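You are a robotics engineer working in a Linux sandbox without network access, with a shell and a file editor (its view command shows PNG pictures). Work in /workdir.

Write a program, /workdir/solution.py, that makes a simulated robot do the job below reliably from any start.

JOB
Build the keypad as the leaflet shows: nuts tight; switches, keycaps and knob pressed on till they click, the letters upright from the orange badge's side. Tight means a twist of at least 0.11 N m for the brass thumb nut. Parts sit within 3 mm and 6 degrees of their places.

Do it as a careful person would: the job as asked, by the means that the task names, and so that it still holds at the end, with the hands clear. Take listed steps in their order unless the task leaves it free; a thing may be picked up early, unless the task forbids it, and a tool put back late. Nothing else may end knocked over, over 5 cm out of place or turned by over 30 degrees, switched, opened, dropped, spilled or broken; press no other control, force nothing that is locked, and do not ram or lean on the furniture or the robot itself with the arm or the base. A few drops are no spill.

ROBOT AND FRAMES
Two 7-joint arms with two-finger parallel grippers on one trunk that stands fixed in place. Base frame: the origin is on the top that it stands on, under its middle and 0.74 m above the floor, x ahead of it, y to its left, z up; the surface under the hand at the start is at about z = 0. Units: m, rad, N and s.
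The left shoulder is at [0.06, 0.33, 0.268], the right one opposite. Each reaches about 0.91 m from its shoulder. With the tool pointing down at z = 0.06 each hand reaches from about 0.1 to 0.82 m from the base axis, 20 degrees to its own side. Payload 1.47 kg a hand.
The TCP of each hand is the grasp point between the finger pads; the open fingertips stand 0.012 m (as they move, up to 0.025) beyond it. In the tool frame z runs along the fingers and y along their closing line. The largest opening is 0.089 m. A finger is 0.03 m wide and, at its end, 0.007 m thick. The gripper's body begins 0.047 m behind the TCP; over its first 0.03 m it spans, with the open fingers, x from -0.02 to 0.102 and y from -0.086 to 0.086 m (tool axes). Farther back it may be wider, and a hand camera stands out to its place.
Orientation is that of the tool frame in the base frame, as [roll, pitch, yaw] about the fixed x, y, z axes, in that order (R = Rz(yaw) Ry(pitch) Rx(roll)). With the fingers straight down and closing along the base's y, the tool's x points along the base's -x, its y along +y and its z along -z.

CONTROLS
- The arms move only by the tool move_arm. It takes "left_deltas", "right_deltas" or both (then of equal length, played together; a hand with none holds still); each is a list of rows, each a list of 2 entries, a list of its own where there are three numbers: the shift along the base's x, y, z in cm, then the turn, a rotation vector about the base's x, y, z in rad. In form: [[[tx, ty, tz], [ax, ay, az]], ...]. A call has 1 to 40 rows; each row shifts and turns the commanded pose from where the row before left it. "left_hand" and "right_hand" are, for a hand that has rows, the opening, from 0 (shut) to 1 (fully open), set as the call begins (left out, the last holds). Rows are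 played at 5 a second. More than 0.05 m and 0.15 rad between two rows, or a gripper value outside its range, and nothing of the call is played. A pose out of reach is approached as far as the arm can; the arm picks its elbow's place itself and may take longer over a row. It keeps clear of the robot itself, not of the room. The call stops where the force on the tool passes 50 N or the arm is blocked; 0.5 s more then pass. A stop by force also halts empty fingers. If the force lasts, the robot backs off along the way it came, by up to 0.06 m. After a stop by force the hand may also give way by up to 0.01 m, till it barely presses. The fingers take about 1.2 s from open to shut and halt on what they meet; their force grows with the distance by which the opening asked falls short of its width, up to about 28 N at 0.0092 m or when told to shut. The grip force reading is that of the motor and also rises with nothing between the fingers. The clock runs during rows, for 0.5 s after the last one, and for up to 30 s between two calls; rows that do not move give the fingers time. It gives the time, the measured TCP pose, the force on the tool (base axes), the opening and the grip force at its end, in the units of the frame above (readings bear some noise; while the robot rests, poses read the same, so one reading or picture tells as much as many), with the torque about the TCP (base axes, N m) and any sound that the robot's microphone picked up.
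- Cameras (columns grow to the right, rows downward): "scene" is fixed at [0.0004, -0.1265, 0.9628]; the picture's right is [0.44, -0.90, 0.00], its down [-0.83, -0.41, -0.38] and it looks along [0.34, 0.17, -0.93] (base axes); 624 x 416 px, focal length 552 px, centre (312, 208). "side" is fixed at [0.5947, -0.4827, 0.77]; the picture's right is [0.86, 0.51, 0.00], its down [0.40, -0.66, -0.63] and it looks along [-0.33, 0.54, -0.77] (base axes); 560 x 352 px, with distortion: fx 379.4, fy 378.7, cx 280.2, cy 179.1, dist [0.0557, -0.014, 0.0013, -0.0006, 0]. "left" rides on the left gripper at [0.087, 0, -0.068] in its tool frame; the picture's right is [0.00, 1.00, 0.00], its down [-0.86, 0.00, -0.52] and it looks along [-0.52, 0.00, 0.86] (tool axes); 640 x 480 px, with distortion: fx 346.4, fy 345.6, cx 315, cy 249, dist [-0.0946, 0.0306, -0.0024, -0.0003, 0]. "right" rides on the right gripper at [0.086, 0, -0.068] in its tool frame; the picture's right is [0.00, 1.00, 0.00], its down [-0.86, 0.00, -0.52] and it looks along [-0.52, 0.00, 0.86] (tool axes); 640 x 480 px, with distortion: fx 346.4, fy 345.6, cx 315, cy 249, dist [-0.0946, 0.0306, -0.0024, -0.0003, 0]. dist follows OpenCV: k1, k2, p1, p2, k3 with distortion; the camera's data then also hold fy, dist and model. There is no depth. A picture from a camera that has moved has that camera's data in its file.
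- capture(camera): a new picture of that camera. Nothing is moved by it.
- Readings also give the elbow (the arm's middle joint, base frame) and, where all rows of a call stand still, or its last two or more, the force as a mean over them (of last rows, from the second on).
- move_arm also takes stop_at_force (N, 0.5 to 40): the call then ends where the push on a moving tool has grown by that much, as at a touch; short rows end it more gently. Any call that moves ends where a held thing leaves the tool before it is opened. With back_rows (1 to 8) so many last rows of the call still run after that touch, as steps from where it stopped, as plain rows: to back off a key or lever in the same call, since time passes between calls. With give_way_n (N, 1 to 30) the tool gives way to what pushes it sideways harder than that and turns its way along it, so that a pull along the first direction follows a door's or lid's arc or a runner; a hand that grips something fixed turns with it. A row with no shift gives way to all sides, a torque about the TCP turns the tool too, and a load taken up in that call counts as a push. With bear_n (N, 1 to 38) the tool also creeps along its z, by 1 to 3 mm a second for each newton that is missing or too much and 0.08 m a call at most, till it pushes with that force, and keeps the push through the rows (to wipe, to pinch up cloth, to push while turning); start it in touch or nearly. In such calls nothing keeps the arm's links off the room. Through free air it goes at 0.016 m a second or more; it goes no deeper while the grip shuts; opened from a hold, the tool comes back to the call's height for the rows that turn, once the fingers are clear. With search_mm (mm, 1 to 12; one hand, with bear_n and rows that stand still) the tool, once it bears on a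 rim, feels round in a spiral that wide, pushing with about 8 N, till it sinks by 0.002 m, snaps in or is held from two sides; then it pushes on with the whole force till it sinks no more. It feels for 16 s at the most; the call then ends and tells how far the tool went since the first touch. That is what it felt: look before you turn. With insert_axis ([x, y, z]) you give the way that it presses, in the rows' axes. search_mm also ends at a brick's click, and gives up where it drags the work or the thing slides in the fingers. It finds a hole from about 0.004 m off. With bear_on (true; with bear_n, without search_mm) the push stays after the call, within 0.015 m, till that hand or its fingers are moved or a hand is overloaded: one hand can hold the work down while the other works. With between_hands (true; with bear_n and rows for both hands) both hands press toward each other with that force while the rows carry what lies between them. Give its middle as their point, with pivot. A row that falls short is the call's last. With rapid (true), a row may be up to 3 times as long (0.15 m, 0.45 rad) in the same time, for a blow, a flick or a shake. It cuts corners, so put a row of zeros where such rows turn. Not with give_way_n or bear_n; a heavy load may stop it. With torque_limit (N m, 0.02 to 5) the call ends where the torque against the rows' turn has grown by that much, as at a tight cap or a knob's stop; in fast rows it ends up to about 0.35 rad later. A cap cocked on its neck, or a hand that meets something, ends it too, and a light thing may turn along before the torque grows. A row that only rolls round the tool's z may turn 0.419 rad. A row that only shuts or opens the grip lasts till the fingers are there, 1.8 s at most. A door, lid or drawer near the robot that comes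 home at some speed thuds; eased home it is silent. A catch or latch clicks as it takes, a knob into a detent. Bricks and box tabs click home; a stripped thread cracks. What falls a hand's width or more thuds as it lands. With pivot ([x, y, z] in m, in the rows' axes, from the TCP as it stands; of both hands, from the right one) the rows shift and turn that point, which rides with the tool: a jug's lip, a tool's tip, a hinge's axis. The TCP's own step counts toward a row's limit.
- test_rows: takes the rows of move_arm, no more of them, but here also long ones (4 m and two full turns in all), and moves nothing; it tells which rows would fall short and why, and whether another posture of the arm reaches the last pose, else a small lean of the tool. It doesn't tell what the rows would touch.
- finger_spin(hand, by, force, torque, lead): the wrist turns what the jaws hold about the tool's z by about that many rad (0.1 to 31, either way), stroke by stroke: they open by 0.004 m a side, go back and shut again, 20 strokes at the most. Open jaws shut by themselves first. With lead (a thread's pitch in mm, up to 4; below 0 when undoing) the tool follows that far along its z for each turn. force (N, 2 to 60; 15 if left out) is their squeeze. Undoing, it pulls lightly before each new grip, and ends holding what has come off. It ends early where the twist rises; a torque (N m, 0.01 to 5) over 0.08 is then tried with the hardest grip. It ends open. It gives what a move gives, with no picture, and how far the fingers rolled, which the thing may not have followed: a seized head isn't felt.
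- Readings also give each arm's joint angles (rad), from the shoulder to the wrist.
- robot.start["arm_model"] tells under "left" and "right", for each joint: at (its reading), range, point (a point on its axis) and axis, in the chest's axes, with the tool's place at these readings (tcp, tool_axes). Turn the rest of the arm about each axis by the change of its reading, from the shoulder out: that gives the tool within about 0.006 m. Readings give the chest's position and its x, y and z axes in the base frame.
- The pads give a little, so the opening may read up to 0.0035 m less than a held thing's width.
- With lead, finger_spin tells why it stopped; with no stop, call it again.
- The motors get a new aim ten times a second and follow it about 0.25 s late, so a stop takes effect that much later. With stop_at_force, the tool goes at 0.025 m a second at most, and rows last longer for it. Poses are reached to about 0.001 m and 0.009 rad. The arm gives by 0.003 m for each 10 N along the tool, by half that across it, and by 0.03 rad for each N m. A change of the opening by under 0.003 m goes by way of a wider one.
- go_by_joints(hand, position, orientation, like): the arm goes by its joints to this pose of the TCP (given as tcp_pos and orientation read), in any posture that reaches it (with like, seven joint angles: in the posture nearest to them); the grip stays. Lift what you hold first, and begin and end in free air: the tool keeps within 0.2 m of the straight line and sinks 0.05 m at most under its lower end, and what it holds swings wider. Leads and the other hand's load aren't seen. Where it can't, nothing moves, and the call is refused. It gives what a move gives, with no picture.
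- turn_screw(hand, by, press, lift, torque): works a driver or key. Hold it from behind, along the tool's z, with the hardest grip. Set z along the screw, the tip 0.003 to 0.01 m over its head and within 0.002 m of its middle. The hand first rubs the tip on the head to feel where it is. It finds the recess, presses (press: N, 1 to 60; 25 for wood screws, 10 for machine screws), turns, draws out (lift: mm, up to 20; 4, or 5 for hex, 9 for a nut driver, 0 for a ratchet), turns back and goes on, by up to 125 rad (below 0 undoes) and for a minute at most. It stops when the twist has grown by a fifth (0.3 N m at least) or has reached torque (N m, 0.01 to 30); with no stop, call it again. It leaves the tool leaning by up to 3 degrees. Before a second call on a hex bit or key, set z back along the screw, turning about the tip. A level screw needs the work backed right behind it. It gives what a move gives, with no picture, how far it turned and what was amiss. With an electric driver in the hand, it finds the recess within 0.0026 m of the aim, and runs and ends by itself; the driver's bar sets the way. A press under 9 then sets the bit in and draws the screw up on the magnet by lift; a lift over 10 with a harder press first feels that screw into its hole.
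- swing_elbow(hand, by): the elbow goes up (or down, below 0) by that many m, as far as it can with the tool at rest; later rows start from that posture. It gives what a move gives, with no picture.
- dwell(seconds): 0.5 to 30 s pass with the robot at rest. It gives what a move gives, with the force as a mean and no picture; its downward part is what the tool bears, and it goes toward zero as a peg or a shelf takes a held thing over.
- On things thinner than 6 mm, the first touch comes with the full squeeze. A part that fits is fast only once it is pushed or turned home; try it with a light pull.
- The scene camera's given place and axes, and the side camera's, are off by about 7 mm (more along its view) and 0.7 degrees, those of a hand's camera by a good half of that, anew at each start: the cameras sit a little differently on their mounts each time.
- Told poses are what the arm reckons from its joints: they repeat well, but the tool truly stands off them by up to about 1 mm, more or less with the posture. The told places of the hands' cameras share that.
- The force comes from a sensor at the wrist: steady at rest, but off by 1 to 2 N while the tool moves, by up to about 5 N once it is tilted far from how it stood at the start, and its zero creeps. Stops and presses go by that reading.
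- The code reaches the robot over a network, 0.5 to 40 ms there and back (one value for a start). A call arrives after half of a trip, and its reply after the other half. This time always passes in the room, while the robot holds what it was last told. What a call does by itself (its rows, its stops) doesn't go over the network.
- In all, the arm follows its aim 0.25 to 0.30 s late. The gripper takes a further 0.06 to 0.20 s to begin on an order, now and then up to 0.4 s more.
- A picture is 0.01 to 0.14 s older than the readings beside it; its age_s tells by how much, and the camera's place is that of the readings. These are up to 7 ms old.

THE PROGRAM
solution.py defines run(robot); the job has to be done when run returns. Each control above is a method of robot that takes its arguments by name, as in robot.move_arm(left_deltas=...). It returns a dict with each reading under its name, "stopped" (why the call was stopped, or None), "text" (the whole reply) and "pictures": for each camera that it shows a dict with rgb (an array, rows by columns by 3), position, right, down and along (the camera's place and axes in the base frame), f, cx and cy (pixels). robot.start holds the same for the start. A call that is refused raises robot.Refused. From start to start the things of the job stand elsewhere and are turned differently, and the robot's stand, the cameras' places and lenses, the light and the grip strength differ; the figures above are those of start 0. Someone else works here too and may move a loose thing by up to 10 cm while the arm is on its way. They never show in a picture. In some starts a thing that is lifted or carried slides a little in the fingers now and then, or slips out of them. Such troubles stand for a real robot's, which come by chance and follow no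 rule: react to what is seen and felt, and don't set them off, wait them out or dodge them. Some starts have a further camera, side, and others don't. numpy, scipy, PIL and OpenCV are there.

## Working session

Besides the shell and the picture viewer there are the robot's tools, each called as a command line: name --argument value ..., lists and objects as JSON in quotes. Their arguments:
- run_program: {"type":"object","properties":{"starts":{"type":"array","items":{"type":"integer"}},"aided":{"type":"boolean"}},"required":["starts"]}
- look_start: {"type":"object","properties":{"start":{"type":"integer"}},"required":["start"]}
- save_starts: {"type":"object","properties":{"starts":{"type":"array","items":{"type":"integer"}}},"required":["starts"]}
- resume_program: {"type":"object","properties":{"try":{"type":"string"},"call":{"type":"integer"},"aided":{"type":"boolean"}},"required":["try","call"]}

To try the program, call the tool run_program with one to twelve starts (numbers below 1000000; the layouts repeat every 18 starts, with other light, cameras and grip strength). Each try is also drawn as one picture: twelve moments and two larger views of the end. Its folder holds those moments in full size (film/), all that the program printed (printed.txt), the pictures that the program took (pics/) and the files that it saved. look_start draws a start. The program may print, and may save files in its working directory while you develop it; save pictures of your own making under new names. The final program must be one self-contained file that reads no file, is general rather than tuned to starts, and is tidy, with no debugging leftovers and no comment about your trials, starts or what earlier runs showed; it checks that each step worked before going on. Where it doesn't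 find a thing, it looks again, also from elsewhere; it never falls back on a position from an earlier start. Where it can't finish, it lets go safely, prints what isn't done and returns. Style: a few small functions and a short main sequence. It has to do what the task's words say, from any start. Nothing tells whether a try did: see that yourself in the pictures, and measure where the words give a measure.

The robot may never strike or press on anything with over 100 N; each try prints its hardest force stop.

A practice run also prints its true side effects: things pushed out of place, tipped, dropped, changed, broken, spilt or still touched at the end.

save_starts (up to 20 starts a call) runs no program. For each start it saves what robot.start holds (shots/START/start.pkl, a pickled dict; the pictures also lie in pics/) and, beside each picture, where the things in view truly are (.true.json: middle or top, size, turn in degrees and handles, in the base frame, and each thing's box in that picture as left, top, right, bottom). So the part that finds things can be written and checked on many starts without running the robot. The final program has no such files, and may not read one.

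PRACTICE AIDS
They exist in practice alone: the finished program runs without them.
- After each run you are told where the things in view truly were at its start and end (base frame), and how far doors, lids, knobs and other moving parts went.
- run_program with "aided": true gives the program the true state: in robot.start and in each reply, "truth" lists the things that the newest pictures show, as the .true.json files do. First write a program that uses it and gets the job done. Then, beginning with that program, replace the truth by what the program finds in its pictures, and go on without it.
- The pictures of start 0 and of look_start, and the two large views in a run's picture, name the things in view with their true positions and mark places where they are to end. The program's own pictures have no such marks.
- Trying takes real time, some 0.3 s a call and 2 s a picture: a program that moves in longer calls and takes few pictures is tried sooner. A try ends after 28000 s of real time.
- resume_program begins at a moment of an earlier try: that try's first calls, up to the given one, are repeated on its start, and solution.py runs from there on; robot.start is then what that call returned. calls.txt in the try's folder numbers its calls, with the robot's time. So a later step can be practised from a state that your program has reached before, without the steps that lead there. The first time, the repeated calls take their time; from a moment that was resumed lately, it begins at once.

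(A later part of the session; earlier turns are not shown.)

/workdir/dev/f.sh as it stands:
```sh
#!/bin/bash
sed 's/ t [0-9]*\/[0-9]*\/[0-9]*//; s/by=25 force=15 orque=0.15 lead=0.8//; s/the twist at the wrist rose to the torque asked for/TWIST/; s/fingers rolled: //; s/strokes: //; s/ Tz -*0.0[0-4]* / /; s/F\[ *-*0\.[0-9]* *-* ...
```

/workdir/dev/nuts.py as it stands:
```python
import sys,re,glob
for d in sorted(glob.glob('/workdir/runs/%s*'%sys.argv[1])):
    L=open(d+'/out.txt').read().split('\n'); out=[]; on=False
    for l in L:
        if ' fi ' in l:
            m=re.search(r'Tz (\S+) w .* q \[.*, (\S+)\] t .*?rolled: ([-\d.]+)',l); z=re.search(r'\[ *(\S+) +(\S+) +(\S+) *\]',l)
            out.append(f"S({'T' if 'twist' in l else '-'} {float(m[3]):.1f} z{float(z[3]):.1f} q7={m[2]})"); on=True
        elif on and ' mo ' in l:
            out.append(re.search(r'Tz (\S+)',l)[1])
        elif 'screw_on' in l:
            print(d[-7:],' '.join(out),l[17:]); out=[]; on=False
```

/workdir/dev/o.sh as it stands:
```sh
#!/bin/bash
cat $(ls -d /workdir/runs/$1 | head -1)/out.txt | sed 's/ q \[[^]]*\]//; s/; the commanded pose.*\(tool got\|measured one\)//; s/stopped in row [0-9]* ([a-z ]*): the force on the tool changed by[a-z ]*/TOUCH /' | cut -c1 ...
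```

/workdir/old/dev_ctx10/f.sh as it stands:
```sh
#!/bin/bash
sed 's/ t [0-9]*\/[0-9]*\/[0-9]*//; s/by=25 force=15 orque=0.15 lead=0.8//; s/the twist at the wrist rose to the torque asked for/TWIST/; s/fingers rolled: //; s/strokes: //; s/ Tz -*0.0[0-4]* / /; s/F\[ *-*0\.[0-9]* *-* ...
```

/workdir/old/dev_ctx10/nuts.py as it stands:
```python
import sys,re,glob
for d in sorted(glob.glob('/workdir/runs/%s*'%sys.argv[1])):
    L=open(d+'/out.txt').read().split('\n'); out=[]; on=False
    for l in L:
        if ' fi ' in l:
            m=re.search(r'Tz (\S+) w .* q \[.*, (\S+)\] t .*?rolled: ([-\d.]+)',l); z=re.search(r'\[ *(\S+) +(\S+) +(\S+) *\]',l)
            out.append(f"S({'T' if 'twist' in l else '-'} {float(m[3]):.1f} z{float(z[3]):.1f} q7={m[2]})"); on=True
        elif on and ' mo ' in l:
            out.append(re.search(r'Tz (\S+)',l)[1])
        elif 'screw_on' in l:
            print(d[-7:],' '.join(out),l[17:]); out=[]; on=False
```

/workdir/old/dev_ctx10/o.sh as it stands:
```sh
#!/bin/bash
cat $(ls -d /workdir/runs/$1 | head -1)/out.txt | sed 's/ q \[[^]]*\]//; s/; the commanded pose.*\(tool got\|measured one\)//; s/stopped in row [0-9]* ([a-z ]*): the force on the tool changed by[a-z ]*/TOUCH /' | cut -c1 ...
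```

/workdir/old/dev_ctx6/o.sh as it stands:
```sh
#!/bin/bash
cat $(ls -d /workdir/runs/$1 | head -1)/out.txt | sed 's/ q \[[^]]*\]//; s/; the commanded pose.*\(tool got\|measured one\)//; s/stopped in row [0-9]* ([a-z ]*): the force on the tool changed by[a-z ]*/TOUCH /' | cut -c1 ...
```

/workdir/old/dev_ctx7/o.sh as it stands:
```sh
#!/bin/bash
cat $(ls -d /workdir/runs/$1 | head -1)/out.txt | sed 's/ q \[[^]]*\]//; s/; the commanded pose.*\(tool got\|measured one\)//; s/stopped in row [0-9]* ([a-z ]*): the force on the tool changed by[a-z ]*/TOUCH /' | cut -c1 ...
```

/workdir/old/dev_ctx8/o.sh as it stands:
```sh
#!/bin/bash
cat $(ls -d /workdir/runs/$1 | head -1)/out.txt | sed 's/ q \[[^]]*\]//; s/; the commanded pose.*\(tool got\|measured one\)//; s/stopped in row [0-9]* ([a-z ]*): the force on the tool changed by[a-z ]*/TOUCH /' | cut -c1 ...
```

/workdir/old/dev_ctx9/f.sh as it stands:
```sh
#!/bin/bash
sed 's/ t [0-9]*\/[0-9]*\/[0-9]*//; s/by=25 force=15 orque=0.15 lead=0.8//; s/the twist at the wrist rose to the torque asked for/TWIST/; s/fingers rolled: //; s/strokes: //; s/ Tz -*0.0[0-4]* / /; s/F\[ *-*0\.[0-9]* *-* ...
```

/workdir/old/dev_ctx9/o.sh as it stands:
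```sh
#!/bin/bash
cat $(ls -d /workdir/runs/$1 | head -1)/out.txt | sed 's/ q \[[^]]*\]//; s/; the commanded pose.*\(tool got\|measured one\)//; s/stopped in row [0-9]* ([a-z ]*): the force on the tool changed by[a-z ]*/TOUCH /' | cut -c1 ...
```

```bash
cd /workdir; dev/o.sh 039_start177 | dev/f.sh | grep -n -i -E "spin|nut|tight" | head -60; python3 dev/nuts.py 039
```

```text
19: SURVEY base(316,0) foam(415,71) circuit(333,-190) plate(336,239) white(321,-285) green(194,80) knob(178,1) yellow(243,30) blue(188,-82) nut(109,154) nut(159,-144) red(12
104:== STEP nut call 111 t 283
108: inspect nut pic 32 share 0.71 col 0.81 [109. 153.5 -0.7] yaw 19.5 tilt 0.0 
110: GRASP nut right hold [ 0. 0. 27.9] w 18
111: follow nut pic 33 share 0.77 moved [0.5 0.4 0. ] [-0. -0. -0.3] 
114: follow nut pic 34 share 0.74 moved [ 0.1 -0.6 0. ] [-0. -0. -0.1] 
118: bring nut pic 35 share 0.86 moved [ 0. -0. 0.1] [ 0.1 -0.3 0. ] 
131:== STEP nut call 136 t 713
138: inspect nut pic 39 share 0.65 col 0.82 [ 157. -143.1 -0.7] yaw -15.3 tilt 0.0 
141: GRASP nut left hold [-0. -0. 27.9] w 18
142: follow nut pic 40 share 0.86 moved [ 0.8 0.1 -0. ] [-0. 0. -0.7] 
145: follow nut pic 41 share 0.90 moved [-0.3 0.3 0. ] [-0. 0. -0.5] 
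149: bring nut pic 42 share 0.93 moved [0. 0.1 0.3] [-0. 0.4 -0. ] 
183:Trying again: the nut did not come tight.
190: inspect nut pic 46 share 0.81 col 0.65 [322.4 -86.6 29.2] yaw 80.9 tilt 0.0 
191: SHIFT nut [322.4 -86.6 29.2] yaw 80.9 tilt 0.0
193: GRASP nut left hold [-0.5 -0. 27.2] w 18
194: follow nut pic 47 share 0.79 moved [-0.1 -0.3 -0. ] [0. 0. 0.3] 
197: follow nut pic 48 share 0.92 moved [ 0.1 0.1 -0. ] [ 0. 0. -0.3] 
210: inspect nut pic 52 share 0.84 col 0.65 [323. -87.1 28.9] yaw 50.8 tilt 0.0 
212: SHIFT nut [323. -87.1 28.9] yaw 50.8 tilt 0.0
214: GRASP nut left hold [-4.5 -0. 27.2] w 18
215: follow nut pic 53 share 0.91 moved [ 0.2 -0.5 -0. ] [-0. -0. 0.2] 
218: follow nut pic 54 share 0.90 moved [0.1 0.5 0. ] [-0. 0. 0.2] 
241: inspect nut pic 66 share 0.67 col 0.66 [322.8 -88.6 29. ] yaw 36.1 tilt 0.0 
243: SHIFT nut [322.8 -88.6 29. ] yaw 36.1 tilt 0.0
245: GRASP nut right hold [ 0.5 0. 27.2] w 18
246: follow nut pic 67 share 0.70 moved [-0.4 -0.1 0. ] [-0. 0. 0.2] 
249: follow nut pic 68 share 0.63 moved [-0.4 -0.3 0. ] [-0. 0. 0.2] 
262: inspect nut pic 72 share 0.67 col 0.69 [324.6 -89. 28.8] yaw 50.2 tilt 0.0 
264: SHIFT nut [324.6 -89. 28.8] yaw 50.2 tilt 0.0
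266: GRASP nut right hold [-5.5 -0. 27.2] w 18
267: follow nut pic 73 share 0.66 moved [ 0.1 -0. -0. ] [-0. 0. 0.3] 
270: follow nut pic 74 share 0.68 moved [0.6 0.5 0. ] [ 0. -0. 0.4] 
283: inspect nut pic 78 share 0.66 col 0.68 [325.9 -89.1 29.1] yaw 30.2 tilt 0.0 
285: SHIFT nut [325.9 -89.1 29.1] yaw 30.2 tilt 0.0
287: GRASP nut right hold [ 5.5 0. 27.2] w 18
288: follow nut pic 79 share 0.60 moved [-0. 0.1 0. ] [ 0. 0. -0.] 
291: follow nut pic 80 share 0.66 moved [-0.4 -0.3 0. ] [0. 0. 0.2] 
314: inspect nut pic 92 share 0.81 col 0.65 [327.8 -89. 28.5] yaw 113.0 tilt 0.0 
316: SHIFT nut [327.8 -89. 28.5] yaw 113.0 tilt 0.0
318: GRASP nut left hold [-0.5 -0. 27.2] w 18
319: follow nut pic 93 share 0.87 moved [ 0.1 -0.4 0. ] [-0. 0. -0.2] 
322: follow nut pic 94 share 0.81 moved [-0.1 0.1 0. ] [-0. 0. -0.5] 
335: inspect nut pic 98 share 0.85 col 0.62 [328.2 -89.6 28.9] yaw 68.1 tilt 0.0 
337: SHIFT nut [328.2 -89.6 28.9] yaw 68.1 tilt 0.0
339: GRASP nut left hold [-11.4 0. 27. ] w 18
340: follow nut pic 99 share 0.79 moved [-0.2 -0.1 -0. ] [0. 0. 0.2] 
343: follow nut pic 100 share 0.92 moved [-0.1 0.4 -0. ] [ 0. 0. -0.3] 
357: inspect nut pic 104 share 0.68 col 0.64 [328.1 -92.3 28.3] yaw 33.7 tilt 0.0 
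359: SHIFT nut [328.1 -92.3 28.3] yaw 33.7 tilt 0.0
361: GRASP nut right hold [ 9.5 0. 27.2] w 18
362: follow nut pic 105 share 0.60 moved [-0.5 -0.2 0. ] [-0. -0. 0.4] 
365: follow nut pic 106 share 0.63 moved [-0.1 -0.5 0. ] [-0. 0. -0.2] 
388: inspect nut pic 118 share 0.87 col 0.67 [329. -92.7 28.4] yaw 22.8 tilt 0.0 
389: SHIFT nut [329. -92.7 28.4] yaw 22.8 tilt 0.0
391: GRASP nut left hold [ 0.5 -0. 27.2] w 18
392: follow nut pic 119 share 0.92 moved [ 0.3 -0.4 0. ] [-0. -0. 0.] 
395: follow nut pic 120 share 0.91 moved [-0.3 0.3 0. ] [-0. -0. -0.1] 
408: inspect nut pic 124 share 0.79 col 0.62 [329.5 -93.6 28.8] yaw 38.7 tilt 0.0 
tart162 S(- 17.5 z59.4 q7=-2.72) S(- 15.7 z56.5 q7=-2.73) S(T 4.0 z55.7 q7=0.3) -0.01 -0.02 0.17 gap 10.0 -> -1.4 True
tart162 S(- 20.1 z59.9 q7=-3.03) S(- 15.7 z57.8 q7=-3.0) S(T 1.5 z57.2 q7=-1.72) 0.0 0.0 0.15 0.19 gap 10.3 -> -0.7 True
tart163 S(- 21.1 z59.3 q7=3.06) S(- 15.7 z57.6 q7=3.06) S(T 0.0 z57.3 q7=0.43) -0.01 -0.01 0.11 0.09 0.1 0.13 0.06 0.05 gap 10.2 -> 0.5 True
tart163 S(- 16.6 z59.8 q7=2.64) S(- 15.7 z57.1 q7=2.67) S(T 5.0 z56.1 q7=0.43) 0.0 0.01 0.14 0.15 0.14 0.07 0.05 0.11 gap 9.5 -> 0.9 True
tart165 S(- 21.1 z61.1 q7=-2.36) S(- 16.2 z59.9 q7=-2.87) S(T 0.0 z59.7 q7=-0.17) 0.02 0.02 0.12 0.17 0.22 gap 10.0 -> 2.6 True
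tart165 S(- 21.1 z58.7 q7=-2.35) S(T 15.7 z56.4 q7=-1.85) -0.01 0.0 0.14 0.15 gap 10.5 -> -1.5 True
tart167 S(- 18.2 z59.0 q7=2.6) S(- 15.9 z57.1 q7=2.75) S(T 3.2 z56.4 q7=-0.02) 0.0 0.01 0.18 gap 9.7 -> -0.6 True
tart167 S(- 15.9 z59.3 q7=2.8) S(- 15.7 z57.7 q7=2.82) S(T 5.4 z56.0 q7=1.57) 0.0 0.04 0.17 gap 9.7 -> -0.3 True
tart169 S(- 19.0 z61.2 q7=2.86) S(- 15.5 z59.2 q7=2.72) S(T 2.3 z58.9 q7=1.53) 0.0 0.0 0.14 0.12 0.03 0.03 0.08 0.13 gap 10.4 -> 1.4 True
tart169 S(- 21.1 z59.5 q7=2.44) S(T 15.7 z56.3 q7=2.18) 0.01 0.01 0.1 0.09 0.1 0.06 0.01 0.06 S(T 0.0 z56.1 q7=-0.22) 0.0 0.02 0.11 0.11 0.05 0.01 0.13 0.11 gap 9.8 -> -0.7 True
tart170 S(- 20.8 z51.5 q7=3.06) S(- 15.7 z48.6 q7=3.08) S(T 0.7 z48.0 q7=0.28) 0.0 0.01 0.16 gap 9.8 -> -2.0 True
tart170 S(- 17.8 z50.6 q7=2.7) S(- 15.7 z49.4 q7=2.69) S(T 3.9 z48.2 q7=0.53) 0.0 -0.02 0.19 gap 9.7 -> -0.2 True
tart171 S(- 19.4 z59.2 q7=-3.06) S(- 15.7 z56.4 q7=-3.06) S(T 1.9 z55.5 q7=-1.36) 0.01 0.02 0.18 gap 9.6 -> -1.5 True
tart171 S(- 20.6 z58.4 q7=-2.57) S(- 15.9 z55.4 q7=-2.75) S(T 0.7 z54.8 q7=0.44) 0.02 0.05 0.16 0.28 gap 10.1 -> -1.6 True
tart172 S(- 21.1 z59.9 q7=-2.34) S(T 15.5 z59.0 q7=-1.84) -0.01 0.01 0.15 gap 10.2 -> 1.3 True
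tart172 S(- 17.6 z61.2 q7=3.06) S(- 15.7 z59.6 q7=3.05) S(T 3.6 z59.3 q7=0.06) 0.02 0.0 0.19 gap 10.1 -> 2.7 True
tart177 S(- 21.1 z58.4 q7=3.06) S(- 15.9 z56.2 q7=3.06) S(T 0.0 z56.3 q7=0.45) 0.01 0.02 0.18 gap 9.2 -> -0.2 True
tart178 S(- 21.1 z58.5 q7=-2.42) S(- 16.1 z57.3 q7=-2.78) S(T 0.2 z57.6 q7=-0.0) 0.01 0.02 0.18 gap 10.1 -> 1.1 True
```

```bash
cd /workdir; dev/o.sh 039_start177 | sed -n 104,184p | cut -c1-230; echo; dev/o.sh 039_start178 | grep -n -E "STEP nut|Trying" | head -5
```

```text
== STEP nut call 111 t 283
    #112 go l [270.1 400.  460.3] y-180 l0  F[ 0.2 -0.2 -0.1] Tz -0.01 w 88.9 t 156/287/18  
    #113 go r [ 87.1 141.3  52.5] y-150 l0  F[-0.2 -0.4  0.2] Tz 0.02 w 88.9 t 159/290/18  
    #115 go r [131.3 140.9  52.1] y-30 l0  F[ 0.  -0.5  0.1] Tz 0.01 w 88.9 t 162/296/18  
  inspect nut pic 32 share 0.71 col 0.81 [109.  153.5  -0.7] yaw 19.5 tilt 0.0 
    #117 go r [108.7 153.7  78. ] y-10 l0  F[-0.2 -0.2  0. ] Tz 0.01 w 88.9 t 164/301/18  
 GRASP nut right hold [ 0.   0.  27.9] w 18
  follow nut pic 33 share 0.77 moved [0.5 0.4 0. ] [-0.  -0.  -0.3] 
    #119 mo r [109.3 153.8  46.7] y-11 l0 _hand=0.278 F[-0.3  0.1  0.3] Tz 0.01 w 24.6 t 166/304/18  
    #120 mo r [110.1 153.9  26.7] y-11 l0 force=4 F[-0.1 -0.3 -0.2] Tz 0.01 w 24.6 t 167/306/18  
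  follow nut pic 34 share 0.74 moved [ 0.1 -0.6  0. ] [-0.  -0.  -0.1] 
    #122 mo r [110.1 153.8  26.6] y-11 l0 _hand=0.064 F[-0.2 -0.1  0.4] Tz 0.01 w 17.5 t 168/309/18  
    #123 mo r [109.6 154.2  77.6] y-11 l0 force=7 F[-0.2 -0.1 -0.1] Tz 0.01 w 17.5 t 171/314/18  
    #124 go r [323.2  86.4 106.3] y0 l0  F[-0.5 -0.3 -0.2] Tz 0.02 w 17.5 t 173/318/19  
  bring nut pic 35 share 0.86 moved [ 0.  -0.   0.1] [ 0.1 -0.3  0. ] 
    #126 mo r [322.7  86.7 106.1] y0 l0  F[-0.1 -0.3  0. ] Tz 0.02 w 17.5 t 174/322/19  
    #127 mo r [321.8  86.9  65.6] y0 l0  F[-0.1 -0.4  0.1] Tz 0.01 w 17.5 t 176/327/19  
    #128 mo r [321.9  87.1  60.7] y0 l0 force=4 F[ 0.2 -0.2  0.4] Tz 0.01 w 17.5 t 179/334/19 TOUCH 
    #129 fi r [321.7  86.8  58.4] y50 l-1 by=25 force=15 orque=0.15 lead=0.8 F[ 0.3 -0.1 -0.3] Tz 0.0 w 27.7 t 242/503/19  ['fingers rolled: 21.118', 'strokes: 7']
    #130 fi r [320.6  86.4  56.2] y39 l-0 by=25 force=15 orque=0.15 lead=0.8 F[-0.2  0.  -0.1] Tz 0.01 w 27.7 t 304/664/19  ['fingers rolled: 15.882', 'strokes: 6']
    #131 fi r [320.1  86.4  56.3] y-154 l0 by=25 force=15 orque=0.15 lead=0.8 F[-0.1  0.1 -0.2] Tz 0.0 w 27.7 t 325/701/19 the twist at the wrist rose to the torque asked for ['fingers rolled: 0.017', 'strokes: 2']
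    #132 mo r [320.1  86.3  56.3] y-154 l0  F[-0.2 -0.1 -0.1] Tz 0.01 w 27.7 t 326/703/19  
    #133 mo r [320.1  86.3  56.3] y-154 l0 _hand=0.0 F[ 0.  -0.2 -0.2] Tz 0.02 w 17.2 t 327/706/19  
    #134 mo r [319.9  86.5  56.2] y-159 l0  F[0.  0.2 0. ] Tz 0.18 w 17.5 t 328/708/19  
 FASTEN screw_on gap 9.2 -> -0.2 True
    #135 mo r [320.   86.5  56.1] y-159 l0 _hand=0.276 F[-0.2  0.  -0.2] Tz 0.01 w 25.0 t 330/710/19  
    #136 mo r [319.7  86.1 106.4] y-159 l0 force=7 F[ 0.   0.2 -0.2] Tz 0.01 w 25.0 t 332/713/19  
== STEP nut call 136 t 713
    #137 mo r [320.1  86.3 106.6] y-159 l0 _hand=1.0 F[-0.1 -0.2 -0.3] Tz 0.01 w 88.9 t 334/715/19  
    #138 go r [321.1   3.7 133.1] y-150 l0  F[ 0.2  0.  -0.2] Tz 0.02 w 88.9 t 335/717/19  
    #140 go r [308.3   3.3 133.8] y-30 l0  F[-0.1 -0.3  0. ] Tz 0.01 w 88.9 t 338/721/19  
  inspect base pic 37 share 0.69 col 0.96 [314.3  -0.    7.2] yaw -89.2 tilt 0.1 
    #142 go r [ 183.8 -144.2   54.7] y0 l0  F[-0.1 -0.2  0.1] Tz 0.02 w 88.9 t 342/727/21  
    #144 go r [ 136.7 -130.6   54.5] y-210 l0  F[ 0.  -0.4 -0.1] Tz 0.01 w 88.9 t 347/733/21  
  inspect nut pic 39 share 0.65 col 0.82 [ 157.  -143.1   -0.7] yaw -15.3 tilt 0.0 
    #146 go r [ 269.7 -400.5  460.1] y45 l0  F[ 0.2 -0.2 -0.4] Tz 0.0 w 88.9 t 350/739/22  
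    #147 go l [ 156.5 -143.6   76.8] y-166 l0  F[-0.2  0.4  0. ] Tz 0.0 w 88.9 t 353/742/22  
 GRASP nut left hold [-0.  -0.  27.9] w 18
  follow nut pic 40 share 0.86 moved [ 0.8  0.1 -0. ] [-0.   0.  -0.7] 
    #149 mo l [ 157.7 -143.    47.1] y-166 l0 _hand=0.278 F[-0.2  0.3 -0.1] Tz 0.0 w 24.6 t 355/746/22  
    #150 mo l [ 157.6 -143.2   27. ] y-166 l0 force=4 F[-0.1  0.3  0.2] Tz 0.01 w 24.6 t 356/747/22  
  follow nut pic 41 share 0.90 moved [-0.3  0.3  0. ] [-0.   0.  -0.5] 
    #152 mo l [ 157.6 -143.1   26.9] y-166 l0 _hand=0.064 F[-0.2  0.4  0. ] Tz 0.01 w 17.9 t 358/750/22  
    #153 mo l [ 157.6 -142.8   77.6] y-166 l0 force=7 F[-0.1  0.2 -0.3] Tz 0.01 w 17.9 t 360/754/22  
    #154 go l [323.3 -87.1 106.5] y-179 l-0  F[-0.4  0.1 -0.2] Tz 0.0 w 17.9 t 362/757/22  
  bring nut pic 42 share 0.93 moved [0.  0.1 0.3] [-0.   0.4 -0. ] 
    #156 mo l [322.5 -86.8 106.2] y-179 l0  F[-0.4  0.2 -0.2] Tz 0.01 w 17.9 t 363/760/22  
    #157 mo l [322.3 -87.   65.7] y-179 l0  F[ 0.   0.3 -0.1] Tz 0.01 w 17.9 t 365/763/22  
    #158 mo l [323.8 -86.8  65.9] y-179 l0  F[-0.1  0.2  0.1] Tz 0.01 w 17.9 t 366/766/22  
    #159 mo l [322.9 -87.   66.2] y-179 l0  F[-0.2  0.2  0. ] Tz 0.01 w 17.9 t 368/768/22  
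    #160 mo l [322.6 -86.8  60.9] y-179 l0 force=4 F[-0.1  0.   0.2] Tz 0.01 w 17.9 t 370/773/22 TOUCH 
    #161 fi l [321.8 -86.   61.6] y-70 l-1 by=25 force=15 orque=0.15 lead=0.8 F[-0.1  0.1  0.1] Tz 0.01 w 27.7 t 434/896/22  ['fingers rolled: 20.071', 'strokes: 7']
    #162 fi l [321.7 -86.2  61.8] y-70 l-1 by=25 force=15 orque=0.15 lead=0.8 F[0.  0.4 0. ] Tz 0.0 w 27.7 t 495/1037/22  ['fingers rolled: 15.708', 'strokes: 6']
    #163 fi l [322.2 -86.8  61.6] y22 l0 by=25 force=15 orque=0.15 lead=0.8 F[ 0.   0.4 -0.1] Tz 0.02 w 26.9 t 517/1087/22 the twist at the wrist rose to the torque asked for ['fingers rolled: 1.466', 'strokes: 3']
    #164 mo l [322.2 -86.8  61.6] y22 l0  F[ 0.   0.3 -0.1] Tz 0.01 w 26.9 t 518/1088/22  
    #165 mo l [322.2 -86.8  61.6] y22 l0 _hand=0.0 F[ 0.3 -0.7  0.1] Tz 0.01 w 17.5 t 520/1092/22  
    #166 mo l [322.6 -86.8  61.6] y16 l0  F[-0.1  0.2 -0.1] Tz 0.2 w 17.9 t 520/1094/22  
    #167 fi l [323.3 -87.   61.9] y-10 l-0 by=25 force=15 orque=0.15 lead=0.8 F[0.1 0.4 0. ] Tz 0.01 w 27.7 t 533/1120/22 the twist at the wrist rose to the torque asked for ['fingers rolled: 0.367', 'strokes: 2']
    #168 mo l [323.3 -87.   61.9] y-10 l-0  F[0.  0.5 0.1] Tz 0.01 w 27.7 t 534/1122/22  
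    #169 mo l [323.3 -87.   61.9] y-10 l-0 _hand=0.0 F[0.4 0.1 0. ] Tz 0.02 w 17.5 t 535/1125/22  
    #170 mo l [323.1 -87.1  61.9] y-15 l-0  F[0.  0.3 0. ] Tz 0.2 w 17.9 t 536/1127/22  
    #171 fi l [322.5 -87.2  62. ] y-41 l-1 by=25 force=15 orque=0.15 lead=0.8 F[0.  0.4 0. ] Tz 0.01 w 27.7 t 548/1152/22 the twist at the wrist rose to the torque asked for ['fingers rolled: 0.367', 'strokes: 2']
    #172 mo l [322.6 -87.4  61.8] y-22 l-1  F[0.  0.2 0. ] Tz 0.02 w 27.7 t 550/1153/22  
    #173 mo l [322.6 -87.1  61.8] y-22 l-1 _hand=0.0 F[0.4 1.9 0.2] Tz 0.02 w 17.9 t 551/1156/22  
    #174 mo l [322.4 -87.1  61.8] y-27 l-1  F[-0.1  1.5  0.4] Tz 0.09 w 17.9 t 552/1158/22  
    #175 mo l [322.4 -87.1  61.8] y-33 l-1  F[-0.1  0.7  0. ] Tz 0.08 w 17.5 t 552/1160/22  
    #176 mo l [322.3 -87.1  61.8] y-39 l-1  F[ 0.1 -0.1 -0.1] Tz 0.16 w 17.5 t 553/1163/22  
    #177 mo l [322.1 -87.   61.9] y-45 l-1  F[-0.1  0.6  0. ] Tz 0.19 w 17.5 t 554/1165/22  
    #178 fi l [322.2 -87.3  62. ] y-253 l1 by=25 force=15 orque=0.15 lead=0.8 F[0.2 0.3 0.2] Tz 0.01 w 27.7 t 575/1203/22 the twist at the wrist rose to the torque asked for ['fingers rolled: 0.297', 'strokes: 2']
    #179 mo l [322.2 -87.3  62. ] y-253 l1  F[0.1 0.5 0.2] Tz 0.01 w 27.7 t 576/1204/22  
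    #180 mo l [322.2 -87.3  62. ] y-253 l1 _hand=0.0 F[0.2 0.4 0.1] Tz 0.03 w 17.5 t 577/1207/22  
    #181 mo l [322.2 -87.2  62. ] y-258 l1  F[-0.6  0.3  0.2] Tz 0.16 w 17.9 t 577/1209/22  
    #182 mo l [322.1 -87.2  62. ] y-264 l1  F[0.  0.9 0.3] Tz 0.13 w 17.9 t 578/1211/22  
    #183 mo l [322.  -87.2  62. ] y-270 l1  F[-0.4  0.   0.1] Tz 0.07 w 17.9 t 579/1213/22  
    #184 mo l [322.  -87.1  62. ] y84 l1  F[-0.1  0.4  0.3] Tz 0.07 w 17.5 t 580/1215/22  
    #185 mo l [322.  -86.9  62. ] y79 l1  F[-0.3  0.2  0.1] Tz 0.13 w 17.5 t 580/1218/22  
    #186 mo l [321.9 -86.9  62. ] y73 l1  F[-0.1  0.3  0.2] Tz 0.17 w 17.5 t 581/1220/22  
    #187 mo l [321.9 -86.9  61.9] y73 l1 _hand=0.276 F[-0.2  0.1  0.1] Tz 0.01 w 25.0 t 582/1222/22  
    #188 mo l [321.9 -86.3 111.9] y73 l1 force=7 F[0.  0.3 0.1] Tz 0.01 w 25.0 t 585/1224/22  
Trying again: the nut did not come tight.
    #189 mo l [322.  -86.4 111.8] y73 l1 _hand=1.0 F[0.  0.3 0. ] Tz 0.01 w 88.9 t 587/1226/22  

103:== STEP nut call 110 t 313
148:== STEP nut call 152 t 823
212:Trying again: the nut did not come tight.
232:Trying again: the part is stuck.
252:Trying again: the part is stuck.
```

```bash
cd /workdir; dev/o.sh 039_start177 | sed -n 184,202p | cut -c1-200; echo; dev/o.sh 039_start178 | sed -n 165,225p | dev/f.sh 150; cat dev/p6_grasp.py
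```

```text
    #189 mo l [322.  -86.4 111.8] y73 l1 _hand=1.0 F[0.  0.3 0. ] Tz 0.01 w 88.9 t 587/1226/22  
    #190 go l [315.1  -7.3 133. ] y90 l0  F[0.  0.2 0.1] Tz 0.01 w 88.9 t 588/1228/23  
    #192 go l [308.5   4.1 132.6] y-30 l0  F[-0.3  0.2  0. ] Tz 0.01 w 88.9 t 592/1233/23  
  inspect base pic 44 share 0.80 col 0.93 [314.8   0.6   7. ] yaw -89.4 tilt 0.3 
    #194 go l [321.8 -61.4  87.2] y90 l0  F[-0.1  0.2  0.1] Tz 0.02 w 88.9 t 596/1242/25  
    #196 go l [299.5 -99.9  87.2] y-150 l-0  F[-0.1  0.2  0.2] Tz 0.01 w 88.9 t 600/1247/25  
  inspect nut pic 46 share 0.81 col 0.65 [322.4 -86.6  29.2] yaw 80.9 tilt 0.0 
 SHIFT nut [322.4 -86.6  29.2] yaw 80.9 tilt 0.0
    #198 go l [317.7 -87.7 106.2] y-159 l5  F[-0.2  0.2  0.4] Tz 0.01 w 88.9 t 602/1251/26  
 GRASP nut left hold [-0.5 -0.  27.2] w 18
  follow nut pic 47 share 0.79 moved [-0.1 -0.3 -0. ] [0.  0.  0.3] 
    #200 mo l [318.8 -87.7  76. ] y-159 l5 _hand=0.278 F[-0.1  0.1  0.4] Tz 0.01 w 25.0 t 604/1254/26  
    #201 mo l [321.  -87.5  56.4] y-159 l5 force=4 F[-0.2  0.1  0.1] Tz 0.0 w 25.0 t 605/1256/26  
  follow nut pic 48 share 0.92 moved [ 0.1  0.1 -0. ] [ 0.   0.  -0.3] 
    #203 mo l [320.9 -87.3  56.2] y-159 l5 _hand=0.064 F[-0.6  0.6  0.4] Tz 0.02 w 17.2 t 607/1261/26  
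    #204 mo l [319.9 -86.7  62.4] y-159 l5 force=7 F[-0.4  0.3 -5.1] Tz 0.01 w 17.5 t 608/1265/26 TOUCH 
    #205 mo l [321.5 -87.8  57.4] y-159 l5 force=15 F[-0.8  3.1 -3.8] Tz 0.09 w 17.2 t 609/1269/26  
    #206 mo l [321.4 -87.8  57.3] y-159 l5 _hand=0.272 F[0.  0.  0.3] Tz 0.01 w 23.8 t 612/1273/26  
    #207 mo l [319.6 -89.6 109. ] y-159 l5 force=7 F[-0.2  0.   0.2] Tz 0.01 w 23.8 t 614/1276/26  

 #169 go l [254.6 79.9 86.2] y-180 l-15 w 17.7 
 #170 mo l [252.2 80.1 56.3] y-180 l-15 w 17.7 
 #171 mo l [246.5 80.2 35.9] y-180 l-15 force=3 w 17.7 TOUCH 
 #172 mo l [246.4 80.3 35.8] y-180 l-15 _hand=0.278 w 24.9 
 #173 mo l [253.8 79.9 85. ] y-180 l-15 force=7 w 24.9 
 #174 mo l [253.9 79.8 84.9] y-180 l-15 _hand=1.0 w 88.8 
 #175 go l [227.2 92.6 58.8] y-210 l0 w 88.8 
 #177 go l [249.4 54.7 58.9] y-90 l0 w 88.8 
 inspect nut pic 47 share 0.75 col 0.78 [251.7 80.1 7.5] yaw 14.3 tilt 0.0 
 #179 go l [251.3 80. 85.8] y-76 l0 w 88.8 
 GRASP nut left hold [-0. -0. 27.9] w 18
 follow nut pic 48 share 0.78 moved [-0.3 0.2 0. ] [-0. 0. -0.] 
 #181 mo l [251.1 79.9 54.7] y-76 l0 _hand=0.278 w 24.9 
 #182 mo l [251.4 79.4 35. ] y-76 l0 force=4 w 24.9 
 follow nut pic 49 share 0.80 moved [ 0. -0.3 0. ] [-0. 0. 0.] 
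 #184 mo l [251.4 79.4 35. ] y-76 l0 _hand=0.064 w 18.0 
 #185 mo l [251.3 80.1 85.4] y-76 l0 force=7 w 18.0 
 #186 go l [ 320.3 -138.2 104.8] y-91 l0 w 18.0 
 bring nut pic 50 share 0.90 moved [ 0. -0. 0.1] [0.2 0.3 0. ] 
 #188 mo l [ 320.4 -138. 105. ] y-91 l0 w 18.0 
 #189 mo l [ 320.3 -137.7 65. ] y-91 l0 w 18.0 
 #190 mo l [ 319.6 -136.9 65.6] y-90 l0 w 18.0 
 #191 mo l [ 321. -137.1 65.5] y-90 l0 w 17.7 
 #192 mo l [ 320.9 -137.5 60.7] y-90 l0 force=4 w 17.7 TOUCH 
 #193 fi l [ 321.1 -136.6 61.7] y-41 l-1 w 27.6 ['21.118', '7']
 #194 fi l [ 320.5 -136.9 62. ] y-264 l1 w 27.6 TWIST ['16.284', '8']
 #195 mo l [ 320.5 -136.9 61.9] y-264 l1 w 27.6 
 #196 mo l [ 320.5 -136.9 61.9] y-264 l1 _hand=0.0 w 17.1 
 #197 mo l [ 320.5 -137. 62. ] y-269 l1 Tz 0.17 w 17.7 
 #198 fi l [ 320.4 -136.7 62.3] y88 l1 w 27.6 TWIST ['2.845', '4']
 #199 mo l [ 320.4 -136.7 62.3] y88 l1 w 27.6 
 #200 mo l [ 320.4 -136.7 62.3] y88 l1 _hand=0.0 w 17.7 
 #201 mo l [ 320.4 -136.6 62.4] y83 l1 Tz 0.22 w 17.7 
 #202 fi l [ 320. -136.6 62. ] y55 l0 w 27.6 TWIST ['0.367', '2']
 #203 mo l [ 320. -136.6 62.1] y55 l0 w 27.6 
 #204 mo l [ 320.1 -136.7 62.1] y55 l0 _hand=0.0 F[ 1.3 -1.6 0. ] w 17.7 
 #205 mo l [ 320.1 -136.7 62.1] y50 l0 Tz 0.18 w 18.0 
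 #206 fi l [ 319.6 -136.7 62.1] y24 l-1 w 27.6 TWIST ['0.367', '2']
 #207 mo l [ 319.6 -136.7 62.1] y24 l-1 w 27.6 
 #208 mo l [ 319.6 -136.7 62.1] y24 l-1 _hand=0.0 w 17.7 
 #209 mo l [ 319.6 -136.7 62.1] y19 l-1 Tz 0.17 w 18.0 
 #210 fi l [ 319.3 -136.4 61.7] y-6 l-1 w 27.6 TWIST ['0.384', '2']
 #211 mo l [ 319.3 -136.4 61.8] y-6 l-1 w 27.6 
 #212 mo l [ 319.3 -136.4 61.7] y-6 l-1 _hand=0.0 w 17.7 
 #213 mo l [ 319.6 -136.4 61.8] y-11 l-1 Tz 0.19 w 18.0 
 #214 mo l [ 319.6 -136.3 61.7] y-12 l-1 _hand=0.281 w 24.9 
 #215 mo l [ 319.2 -136. 111.9] y-12 l-1 force=7 w 24.9 
Trying again: the nut did not come tight.
 #216 mo l [ 319.3 -136. 111.9] y-12 l-1 _hand=1.0 w 88.5 
 #217 go l [306.5 -49.3 132.5] y-0 l-0 w 88.5 
 #219 go l [320.8 -53.3 132.2] y-210 l-0 w 88.5 
 inspect base pic 52 share 0.76 col 0.83 [314.4 -49.3 6.8] yaw -90.8 tilt 0.3 
 #221 go l [ 306.8 -115.4 86.5] y-240 l-0 w 88.5 
 #223 go l [ 307.1 -159.1 86.5] y-120 l0 w 88.5 
 inspect nut pic 54 share 0.86 col 0.64 [ 320.7 -136.4 28.5] yaw -32.3 tilt 0.0 
 SHIFT nut [ 320.7 -136.4 28.5] yaw -32.3 tilt 0.0
 #225 go l [ 319.9 -137.4 106.7] y-122 l-5 w 88.5 
 GRASP nut left hold [ 5.5 -0. 27.2] w 18
 follow nut pic 55 share 0.91 moved [-0.3 -0.4 0. ] [-0. 0. 0.2] 
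 #227 mo l [ 319.1 -137.2 75.5] y-122 l-5 _hand=0.278 w 24.3 
 #228 mo l [ 318.1 -139.5 55.9] y-122 l-5 force=4 w 24.3 


# ------------------------------------------------------------------ choosing grasps

# The grasps from which a part can go straight to its seat, the best first: the width between the pads, the place
# along the part, and how far above its underside the fingertips end. And how many ways round it fits.
SPREAD = (0, -12, 12, -25, 25)
GRIPS = {
    'base': [(51.4, x, 2) for x in SPREAD],
    'foam': [(42, x, tips) for tips in (-1.5, 0.3) for x in SPREAD],
    'circuit': [(42, x, -2) for x in SPREAD] + [(12, SHAFT[0] + x, 2.2) for x in (0, -6, 6)],
    'plate': [(42, x, 0.5) for x in SPREAD],
    'nut': [(17.7, 0, 3.5)],
    'switch': [(14.5, x, 5.4) for x in (0, -3.5, 3.5)],
    **{colour: [(18.2, x, 2) for x in (0, -4, 4)] for colour in CAPS},
    'knob': [(20, 0, 5)],
}
SYMMETRY = {'nut': 12, 'switch': 4, 'knob': 12}
LEANS = np.arange(-35, 56, 5) * DEG

# The middle of the work, and the least reach for spinning a nut: any nearer, the elbow swings out to the wall.
MIDDLE, SPINNING = [0.3, 0], 0.26


def spins(kind):
    return about(Z, turns(SYMMETRY.get(kind, 1)))


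def upright_holds(kind):
    """The kind's listed grasps as poses of the part in the tool frame, with widths and costs."""
    width, x, tips = np.repeat(GRIPS[kind], 2, axis=0).T * MM
    tools = pose(np.c_[x, 0 * x, tips + tip_reach(width)]) @ DOWN @ about(Z, np.arange(len(x)) * np.pi)
    return inv(tools), width, np.arange(len(x)) // 2 * 0.1


def edge_holds(strip):
    """The same for grasps anywhere along a strip. If it lies rolled, the hand may roll less, about its lower edge."""
    thickness, roll = 2 * strip.shape.solids[0].half[2], np.arcsin(strip.pose[2, 1])
    x, turn, depth, way = grid(np.arange(-84, 85, 14) * MM, np.arange(0, abs(roll) + 4 * DEG, 6 * DEG),
                               np.array([4.5, 3.2]) * MM, turns(2)).T
    low, width = -1 if roll > 0 else 1, 42 * MM * np.cos(turn) + thickness * np.sin(turn)
    edge = pose([0, low * 21 * MM, thickness]) @ about(X, low * turn)
    tools = edge @ pose(np.c_[x, -low * width / 2, tip_reach(width) - depth]) @ DOWN @ about(Z, way)
    return inv(tools), width, np.abs(x) / (50 * MM) + 2 * turn + 6 * MM / depth


def leaning_holds(part):
    """All the grasps for a long part, also with the hand leaning on a corner of its fingertips."""
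    lists = [upright_holds(part.kind)] + ([edge_holds(part)] if part.kind in STRIPS else [])
    holds, widths, costs = map(np.concatenate, zip(*lists))
    lean = np.array([0, -15, 15, -25, 25, 35])[:, None] * DEG
    tips = along(Z, tip_reach(widths) - 3 * MM)
    holds = along(X, -13.3 * MM * np.sign(lean)) @ tips @ about(Y, -lean) @ inv(tips) @ holds
    return holds.reshape(-1, 4, 4), np.tile(widths, len(lean)), (costs + 3 * np.abs(lean)).ravel()


def release_height(hold, width):
    """How far above its seat a part is let go, so that the fingertips stay above what it is laid on."""
    return np.maximum(tip_reach(width) - hold[..., 2, 3] + 0.5 * MM, 0)


def seating_grasps(hands, part, seat):
    """Tool poses that take the part so that it can go to the seat, with holds, widths, openings and each hand's costs."""
    holds, widths, costs = upright_holds(part.kind)
    ways = spins(part.kind)[:, None] @ inv(holds)
    holds, widths = np.tile(holds, (len(ways), 1, 1)), np.tile(widths, len(ways))
    at_seat = along(Z, release_height(holds, widths)) @ seat @ ways.reshape(-1, 4, 4)
    costs = [costs + hand.crowding(at_seat, widths, widths + PLAY).reshape(len(ways), -1).min(0)
             + (np.inf if part.kind == 'nut' and hand.reach(seat) < SPINNING else 0) for hand in hands]
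    return part.pose @ ways.reshape(-1, 4, 4), holds, widths, widths + PLAY, np.tile(costs, len(ways))


def landings(shape, holds, width):
    """For each hold and each lean of the hand: the cost of setting the part down so, and the TCP's height then."""
    ups = hand_pose([0, 0, 0], 0, LEANS)[:, 2, :3]
    corners = apply(holds, shape.hull.corners)
    part = np.stack([(corners @ up).min(-1) for up in ups], -1)
    fingers = (np.array([(x, 0, tip_reach(width) - 3 * MM) for x in (-13.3 * MM, 13.3 * MM)]) @ ups.T).min(0) - 4 * MM
    heights = -np.minimum(part, fingers)
    tilts = np.arccos(np.clip(holds[..., :3, 2] @ ups.T, -1, 1))
    return tilts / (25 * DEG) + ((part + heights) / (5 * MM)) ** 2 + 0.3 * np.abs(LEANS), heights


def shifting_grasps(hands, part, wide):
    """Tool poses that take the part, however it lies, so that it can be set down as upright as may be.
    Wide open fingers need more room, but may go nearer to the robot's columns."""
    if part.kind in LONG:
        holds, widths, costs = leaning_holds(part)
        return part.pose @ inv(holds), holds, widths, np.maximum(widths + PLAY, wide * OPEN), [costs] * len(hands)
    shape, width, sides = part.shape, GRIPS[part.kind][0][0] * MM, SYMMETRY.get(part.kind, 4)
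    skews = np.array([0, -15, 15, -30, 30] if sides == 4 else [0]) * DEG
    side, skew, lean, shift, depth = grid(turns(sides), skews, LEANS[::2], np.array([0, -5, 5, -10, 10, -14, 14]) * MM,
                                          np.arange(-5, 6, 2.5) * MM).T
    lying = part.pose @ pose(shape.middle) @ about(Z, side)
    across = lying[:, :3, 1]
    tools = hand_pose(part.centre, np.arctan2(-across[:, 0], across[:, 1]) + skew, lean)
    swing = np.cross(across, tools[:, :3, 1])  # how the part turns as the fingers shut on it
    tools = tools @ pose(np.c_[shift, 0 * shift, depth - tip_reach(width)])
    holds = inv(tools) @ pose(part.centre, swing) @ pose(-part.centre) @ lying @ pose(-shape.middle)
    cheek = np.vstack(list(shape.speckles(600).values()))[:, :3]
    cheek = apply(holds, cheek[cheek[:, 1] > shape.half[1] - 0.7 * MM])
    covered = np.mean((np.abs(cheek[..., 0]) < 14 * MM) & (cheek[..., 2] < tip_reach(width) - 1 * MM), 1)
    tips = apply(tools, np.array([(x, 0, tip_reach(width) - 3 * MM) for x in (-13.3 * MM, 13.3 * MM)]))[..., 2].min(1) - 3 * MM
    good = (covered > 0.06) & (norm(swing, axis=1) < 0.6) & (tips > apply(part.pose, shape.hull.corners)[:, 2].min())
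    tools, holds, swing = tools[good], holds[good], norm(swing[good], axis=1)
    costs = 0.3 / covered[good] + 3 * swing + 0.3 * np.abs(lean[good]) + landings(shape, holds, width)[0].min(1)
    return tools, holds, np.full(len(tools), width), np.maximum(width * (1 + 0.7 * swing) + PLAY, wide * OPEN), [costs] * len(hands)


def shoves(room, strip):
    """Poses of the shut hand behind an end of the strip, the strokes that push it along from there, and their costs."""
    way, y, sink, yaw, length = grid([-1, 1], np.arange(-18, 19, 6) * MM, [0, 8 * MM], turns(4), [60 * MM, 85 * MM]).T
    ahead = np.outer(way, level(strip.pose)[:3, 0])
    ends, strokes = apply(strip.pose, np.c_[-98 * MM * way, y, 0 * y]), ahead * length[:, None]
    tips = ends - 22 * MM * ahead
    ground = np.maximum(room.ground(tips), room.ground(tips + strokes))
    tips[:, 2] = np.maximum(ends[:, 2] - sink, ground) + 0.5 * MM
    spare = np.min([room.leeway(strip.centre + strokes + lead * ahead, room.but(strip)) for lead in (60 * MM, 85 * MM)], 0)
    costs = np.maximum(40 * MM - spare, 0) / (15 * MM) + 5 * norm((strip.centre + strokes)[:, :2] - MIDDLE, axis=1)
    costs += np.where(ground < ends[:, 2] + 2 * MM, 30 * np.abs(y) + (tips[:, 2] - ground) / (10 * MM), np.inf)
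    return hand_pose(tips + tip_reach(0) * Z, np.arctan2(ahead[:, 1], ahead[:, 0]) + yaw), strokes, costs


def building_site(room):
    """A flat place for the base near the middle, with as few parts in its way as may be."""
    spots = grid(np.arange(0.24, 0.345, 0.01), np.arange(-0.1, 0.105, 0.01), [0])
    spots[:, 2] = room.ground(spots)
    sites = [Thing('site', pose(spot, np.pi / 2 * Z)) for spot in spots]
    spare = room.leeway(spots[:, None] + np.outer(np.linspace(-80, 80, 33), Y) * MM, room.but(*room.all(*KIT))).min(1)
    costs = [len(room.litter(site)) for site in sites] + 99 * (spare < 45 * MM) + 10 * norm(spots[:, :2] - MIDDLE, axis=1)
    return sites[costs.argmin()]


def resting_places(hand, sites):
    """Tool poses that set the load down on flat and empty ground, but not on these sites, with their costs."""
    shape, room = hand.load.shape, hand.room
    costs, heights = landings(shape, hand.hold, hand.width)
    spots = grid(np.arange(0.17, 0.44, 0.01), np.arange(-0.33, 0.335, 0.01), [0])
    spots[:, 2] = room.ground(spots)
    leans = np.argsort(costs)[:3 if hand.load.kind in SMALL else 1]
    tools = hand_pose(np.outer(heights[leans], Z), turns(12)[:, None], LEANS[leans])
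    tools[..., :2, 3] = -apply(tools @ hand.hold, shape.middle)[..., :2]
    spine = apply(tools @ hand.hold, shape.middle + np.outer(np.linspace(-1, 1, 7), X) * (shape.half[0] - 0.6 * shape.half[1]))
    spine = spots[:, None, None, None] + spine
    spare = room.leeway(spine, [*room.things, *sites]).min(-1) - shape.half[1]
    away = norm(spine[..., :2] - MIDDLE, axis=-1).max(-1)
    costs = costs[leans] + np.maximum(35 * MM - spare, 0) / (15 * MM) + (30 if hand.load.kind == 'base' else 5) * away
    good = np.nonzero((spare > 6 * MM) & (spine[..., 0].min(-1) > 0.16))
    return pose(spots[good[0]]) @ tools[good[1:]], costs[good]
```

```bash
cd /workdir; dev/o.sh 039_start170 | dev/f.sh 170 | grep -n -E "STEP|SHIFT|Trying|inspect|SURVEY|GRASP|FASTEN|SET" | head -70; python3 - <<'E'
import pickle
f=open('/workdir/runs/039_start177/log.pkl','rb')
try:
    L=[]
    while True: L.append(pickle.load(f))
except EOFError: pass
print(len(L), type(L[0]))
for x in (L[0] if len(L)==1 else L):
    s=str(x)[:60]
    if 'finger_spin' in s:
        print([ (type(y), (list(y.keys()) if isinstance(y,dict) else y)) for y in x]); break
E
```

```text
3:== STEP foam call 2 t 5
19: SURVEY base(265,0) foam(363,70) circuit(363,-150) plate(285,238) nut(320,-18) white(111,52) nut(185,-70) red(202,75) blue(306,-140) knob(300,-216) switch(137,163) switch
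22: inspect base pic 9 share 0.79 col 1.70 [264.9 0.4 7.8] yaw -90.0 tilt 0.0 
25: inspect foam pic 11 share 0.78 col 1.40 [363.1 70.1 16.4] yaw -90.0 tilt 0.0 
27: GRASP foam right hold [ 0. 0. 21.5] w 42
46: FASTEN lay_on gap 20.4 -> 3.8 True
51:== STEP circuit call 62 t 183
54: inspect circuit pic 18 share 0.85 col 1.47 [ 363.1 -150.2 16.2] yaw -90.1 tilt 0.1 
56: GRASP circuit right hold [-0. -0. 21.] w 42
72:Trying again: the circuit has slipped out of the fingers.
84: SURVEY base(265,-0) circuit(265,-1) plate(285,238) nut(319,-19) nut(184,-69) white(112,50) red(202,75) blue(306,-140) knob(299,-215) switch(137,163) switch(108,1) switch
87: inspect circuit pic 32 share 0.78 col 0.06 [265.3 -1.2 22.5] yaw -90.0 tilt 0.2 
88:== STEP plate call 105 t 326
91: inspect base pic 34 share 0.71 col 0.13 [265. -1. 8.1] yaw -89.9 tilt 0.1 
96: inspect nut pic 36 share 0.60 col 0.90 [319.5 -18.1 8.3] yaw 47.7 tilt 0.0 
97: SHIFT nut [319.5 -18.1 8.3] yaw 47.7 tilt 0.0
100: GRASP nut left hold [ 0.5 -0. 27.2] w 18
115: inspect base pic 40 share 0.70 col 0.12 [265.1 -0.7 8.2] yaw -89.8 tilt 0.1 
116: SHIFT base [265.1 -0.7 8.2] yaw -89.8 tilt 0.1
119: GRASP base left hold [ 0. 0. 23.7] w 51
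134: inspect base pic 44 share 0.75 col 1.12 [299. 329.4 -0.8] yaw -179.6 tilt 0.1 
135: SHIFT base [299. 329.4 -0.8] yaw -179.6 tilt 0.1
137: GRASP base left hold [ 0. 0. 23.7] w 51
152: inspect base pic 48 share 0.80 col 1.06 [360.2 329.9 -0.1] yaw -179.8 tilt 0.2 
153: SHIFT base [360.2 329.9 -0.1] yaw -179.8 tilt 0.2
155: GRASP base left hold [ 0. 0. 23.7] w 51
172: inspect base pic 52 share 0.76 col 0.99 [ 300. -329.5 0. ] yaw 179.8 tilt 0.1 
173: SHIFT base [ 300. -329.5 0. ] yaw 179.8 tilt 0.1
175: GRASP base right hold [ 0. 0. 23.7] w 51
190: inspect base pic 56 share 0.75 col 1.09 [ 359.8 -330.5 0.7] yaw 179.6 tilt 0.2 
191: SHIFT base [ 359.8 -330.5 0.7] yaw 179.6 tilt 0.2
193: GRASP base right hold [ 0. 0. 23.7] w 51
210: inspect base pic 60 share 0.78 col 1.03 [299.9 329.4 0.7] yaw -179.6 tilt 0.1 
211: SHIFT base [299.9 329.4 0.7] yaw -179.6 tilt 0.1
214: GRASP base right hold [-0. -0. 23.7] w 51
231: inspect base pic 64 share 0.77 col 1.07 [300.3 329.4 0.1] yaw 0.5 tilt 0.1 
232: SHIFT base [300.3 329.4 0.1] yaw 0.5 tilt 0.1
235: GRASP base right hold [-0. -0. 23.7] w 51
251: inspect base pic 68 share 0.83 col 1.09 [ 430.5 -309.9 -0.1] yaw 29.9 tilt 0.3 
255: inspect plate pic 70 share 0.93 col 1.36 [285.6 237.8 16.7] yaw 0.1 tilt 0.0 
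258: GRASP plate right hold [ 0. 0. 23.5] w 42
276: FASTEN lay_on gap 18.9 -> 0.6 True
281:== STEP nut call 290 t 901
285: inspect nut pic 77 share 0.84 col 0.96 [183.1 -69.1 7.9] yaw 52.1 tilt 0.0 
287: GRASP nut right hold [-0. -0. 27.9] w 18
305: FASTEN screw_on gap 9.8 -> -2.0 True
308:== STEP nut call 315 t 1309
312: inspect base pic 82 share 0.84 col 0.98 [ 430.1 -309.6 -0.1] yaw 29.9 tilt 0.2 
315: inspect nut pic 84 share 0.79 col 0.92 [299.1 160.3 7.8] yaw 28.5 tilt 0.0 
317: GRASP nut right hold [-0. -0. 27.9] w 18
336: FASTEN screw_on gap 9.7 -> -0.2 True
339:== STEP switch call 345 t 1673
343: inspect base pic 89 share 0.77 col 0.77 [ 430.1 -309.2 -0.5] yaw 30.0 tilt 0.2 
346: inspect switch pic 91 share 0.88 col 0.71 [ 190.1 -134. 8.4] yaw 42.1 tilt 0.0 
348: GRASP switch right hold [ 0. 0. 29.8] w 14
360: FASTEN press_on gap 9.7 -> 0.1 True
363:== STEP switch call 368 t 1730
370: inspect switch pic 96 share 0.12 col -0.73 [ 48.1 -140.7 -18.9] yaw 10.5 tilt 60.6 
371:Trying again: the switch is not where it was seen.
382: SURVEY base(431,-309) white(111,51) red(202,75) blue(305,-140) knob(299,-215) switch(136,163) switch(108,2) yellow(77,-200) switch(117,-94) switch(139,-37) green(162,-24
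385: inspect base pic 106 share 0.75 col 0.80 [ 430.2 -309.4 -0.6] yaw 30.0 tilt 0.4 
389: inspect switch pic 108 share 0.88 col 0.78 [114.9 -94.8 0.3] yaw 32.9 tilt 0.1 
391: GRASP switch right hold [-3.5 -0. 29.8] w 14
405: FASTEN press_on gap 10.2 -> 0.7 True
408:Trying again: the switch came loose again.
412: inspect base pic 113 share 0.76 col 0.87 [ 430.2 -309.6 0.1] yaw 29.9 tilt 0.3 
413: inspect switch pic 113 share 0.75 col 0.52 [ 398.6 -328.1 17.2] yaw 29.9 tilt 0.0 
416: inspect switch pic 115 share 0.78 col 0.59 [ 398.6 -328. 17. ] yaw 29.9 tilt 0.0 
417: SHIFT switch [ 398.6 -328. 17. ] yaw 29.9 tilt 0.0
419: GRASP switch right hold [-5.7 0. 29.8] w 14
209 <class 'dict'>
```

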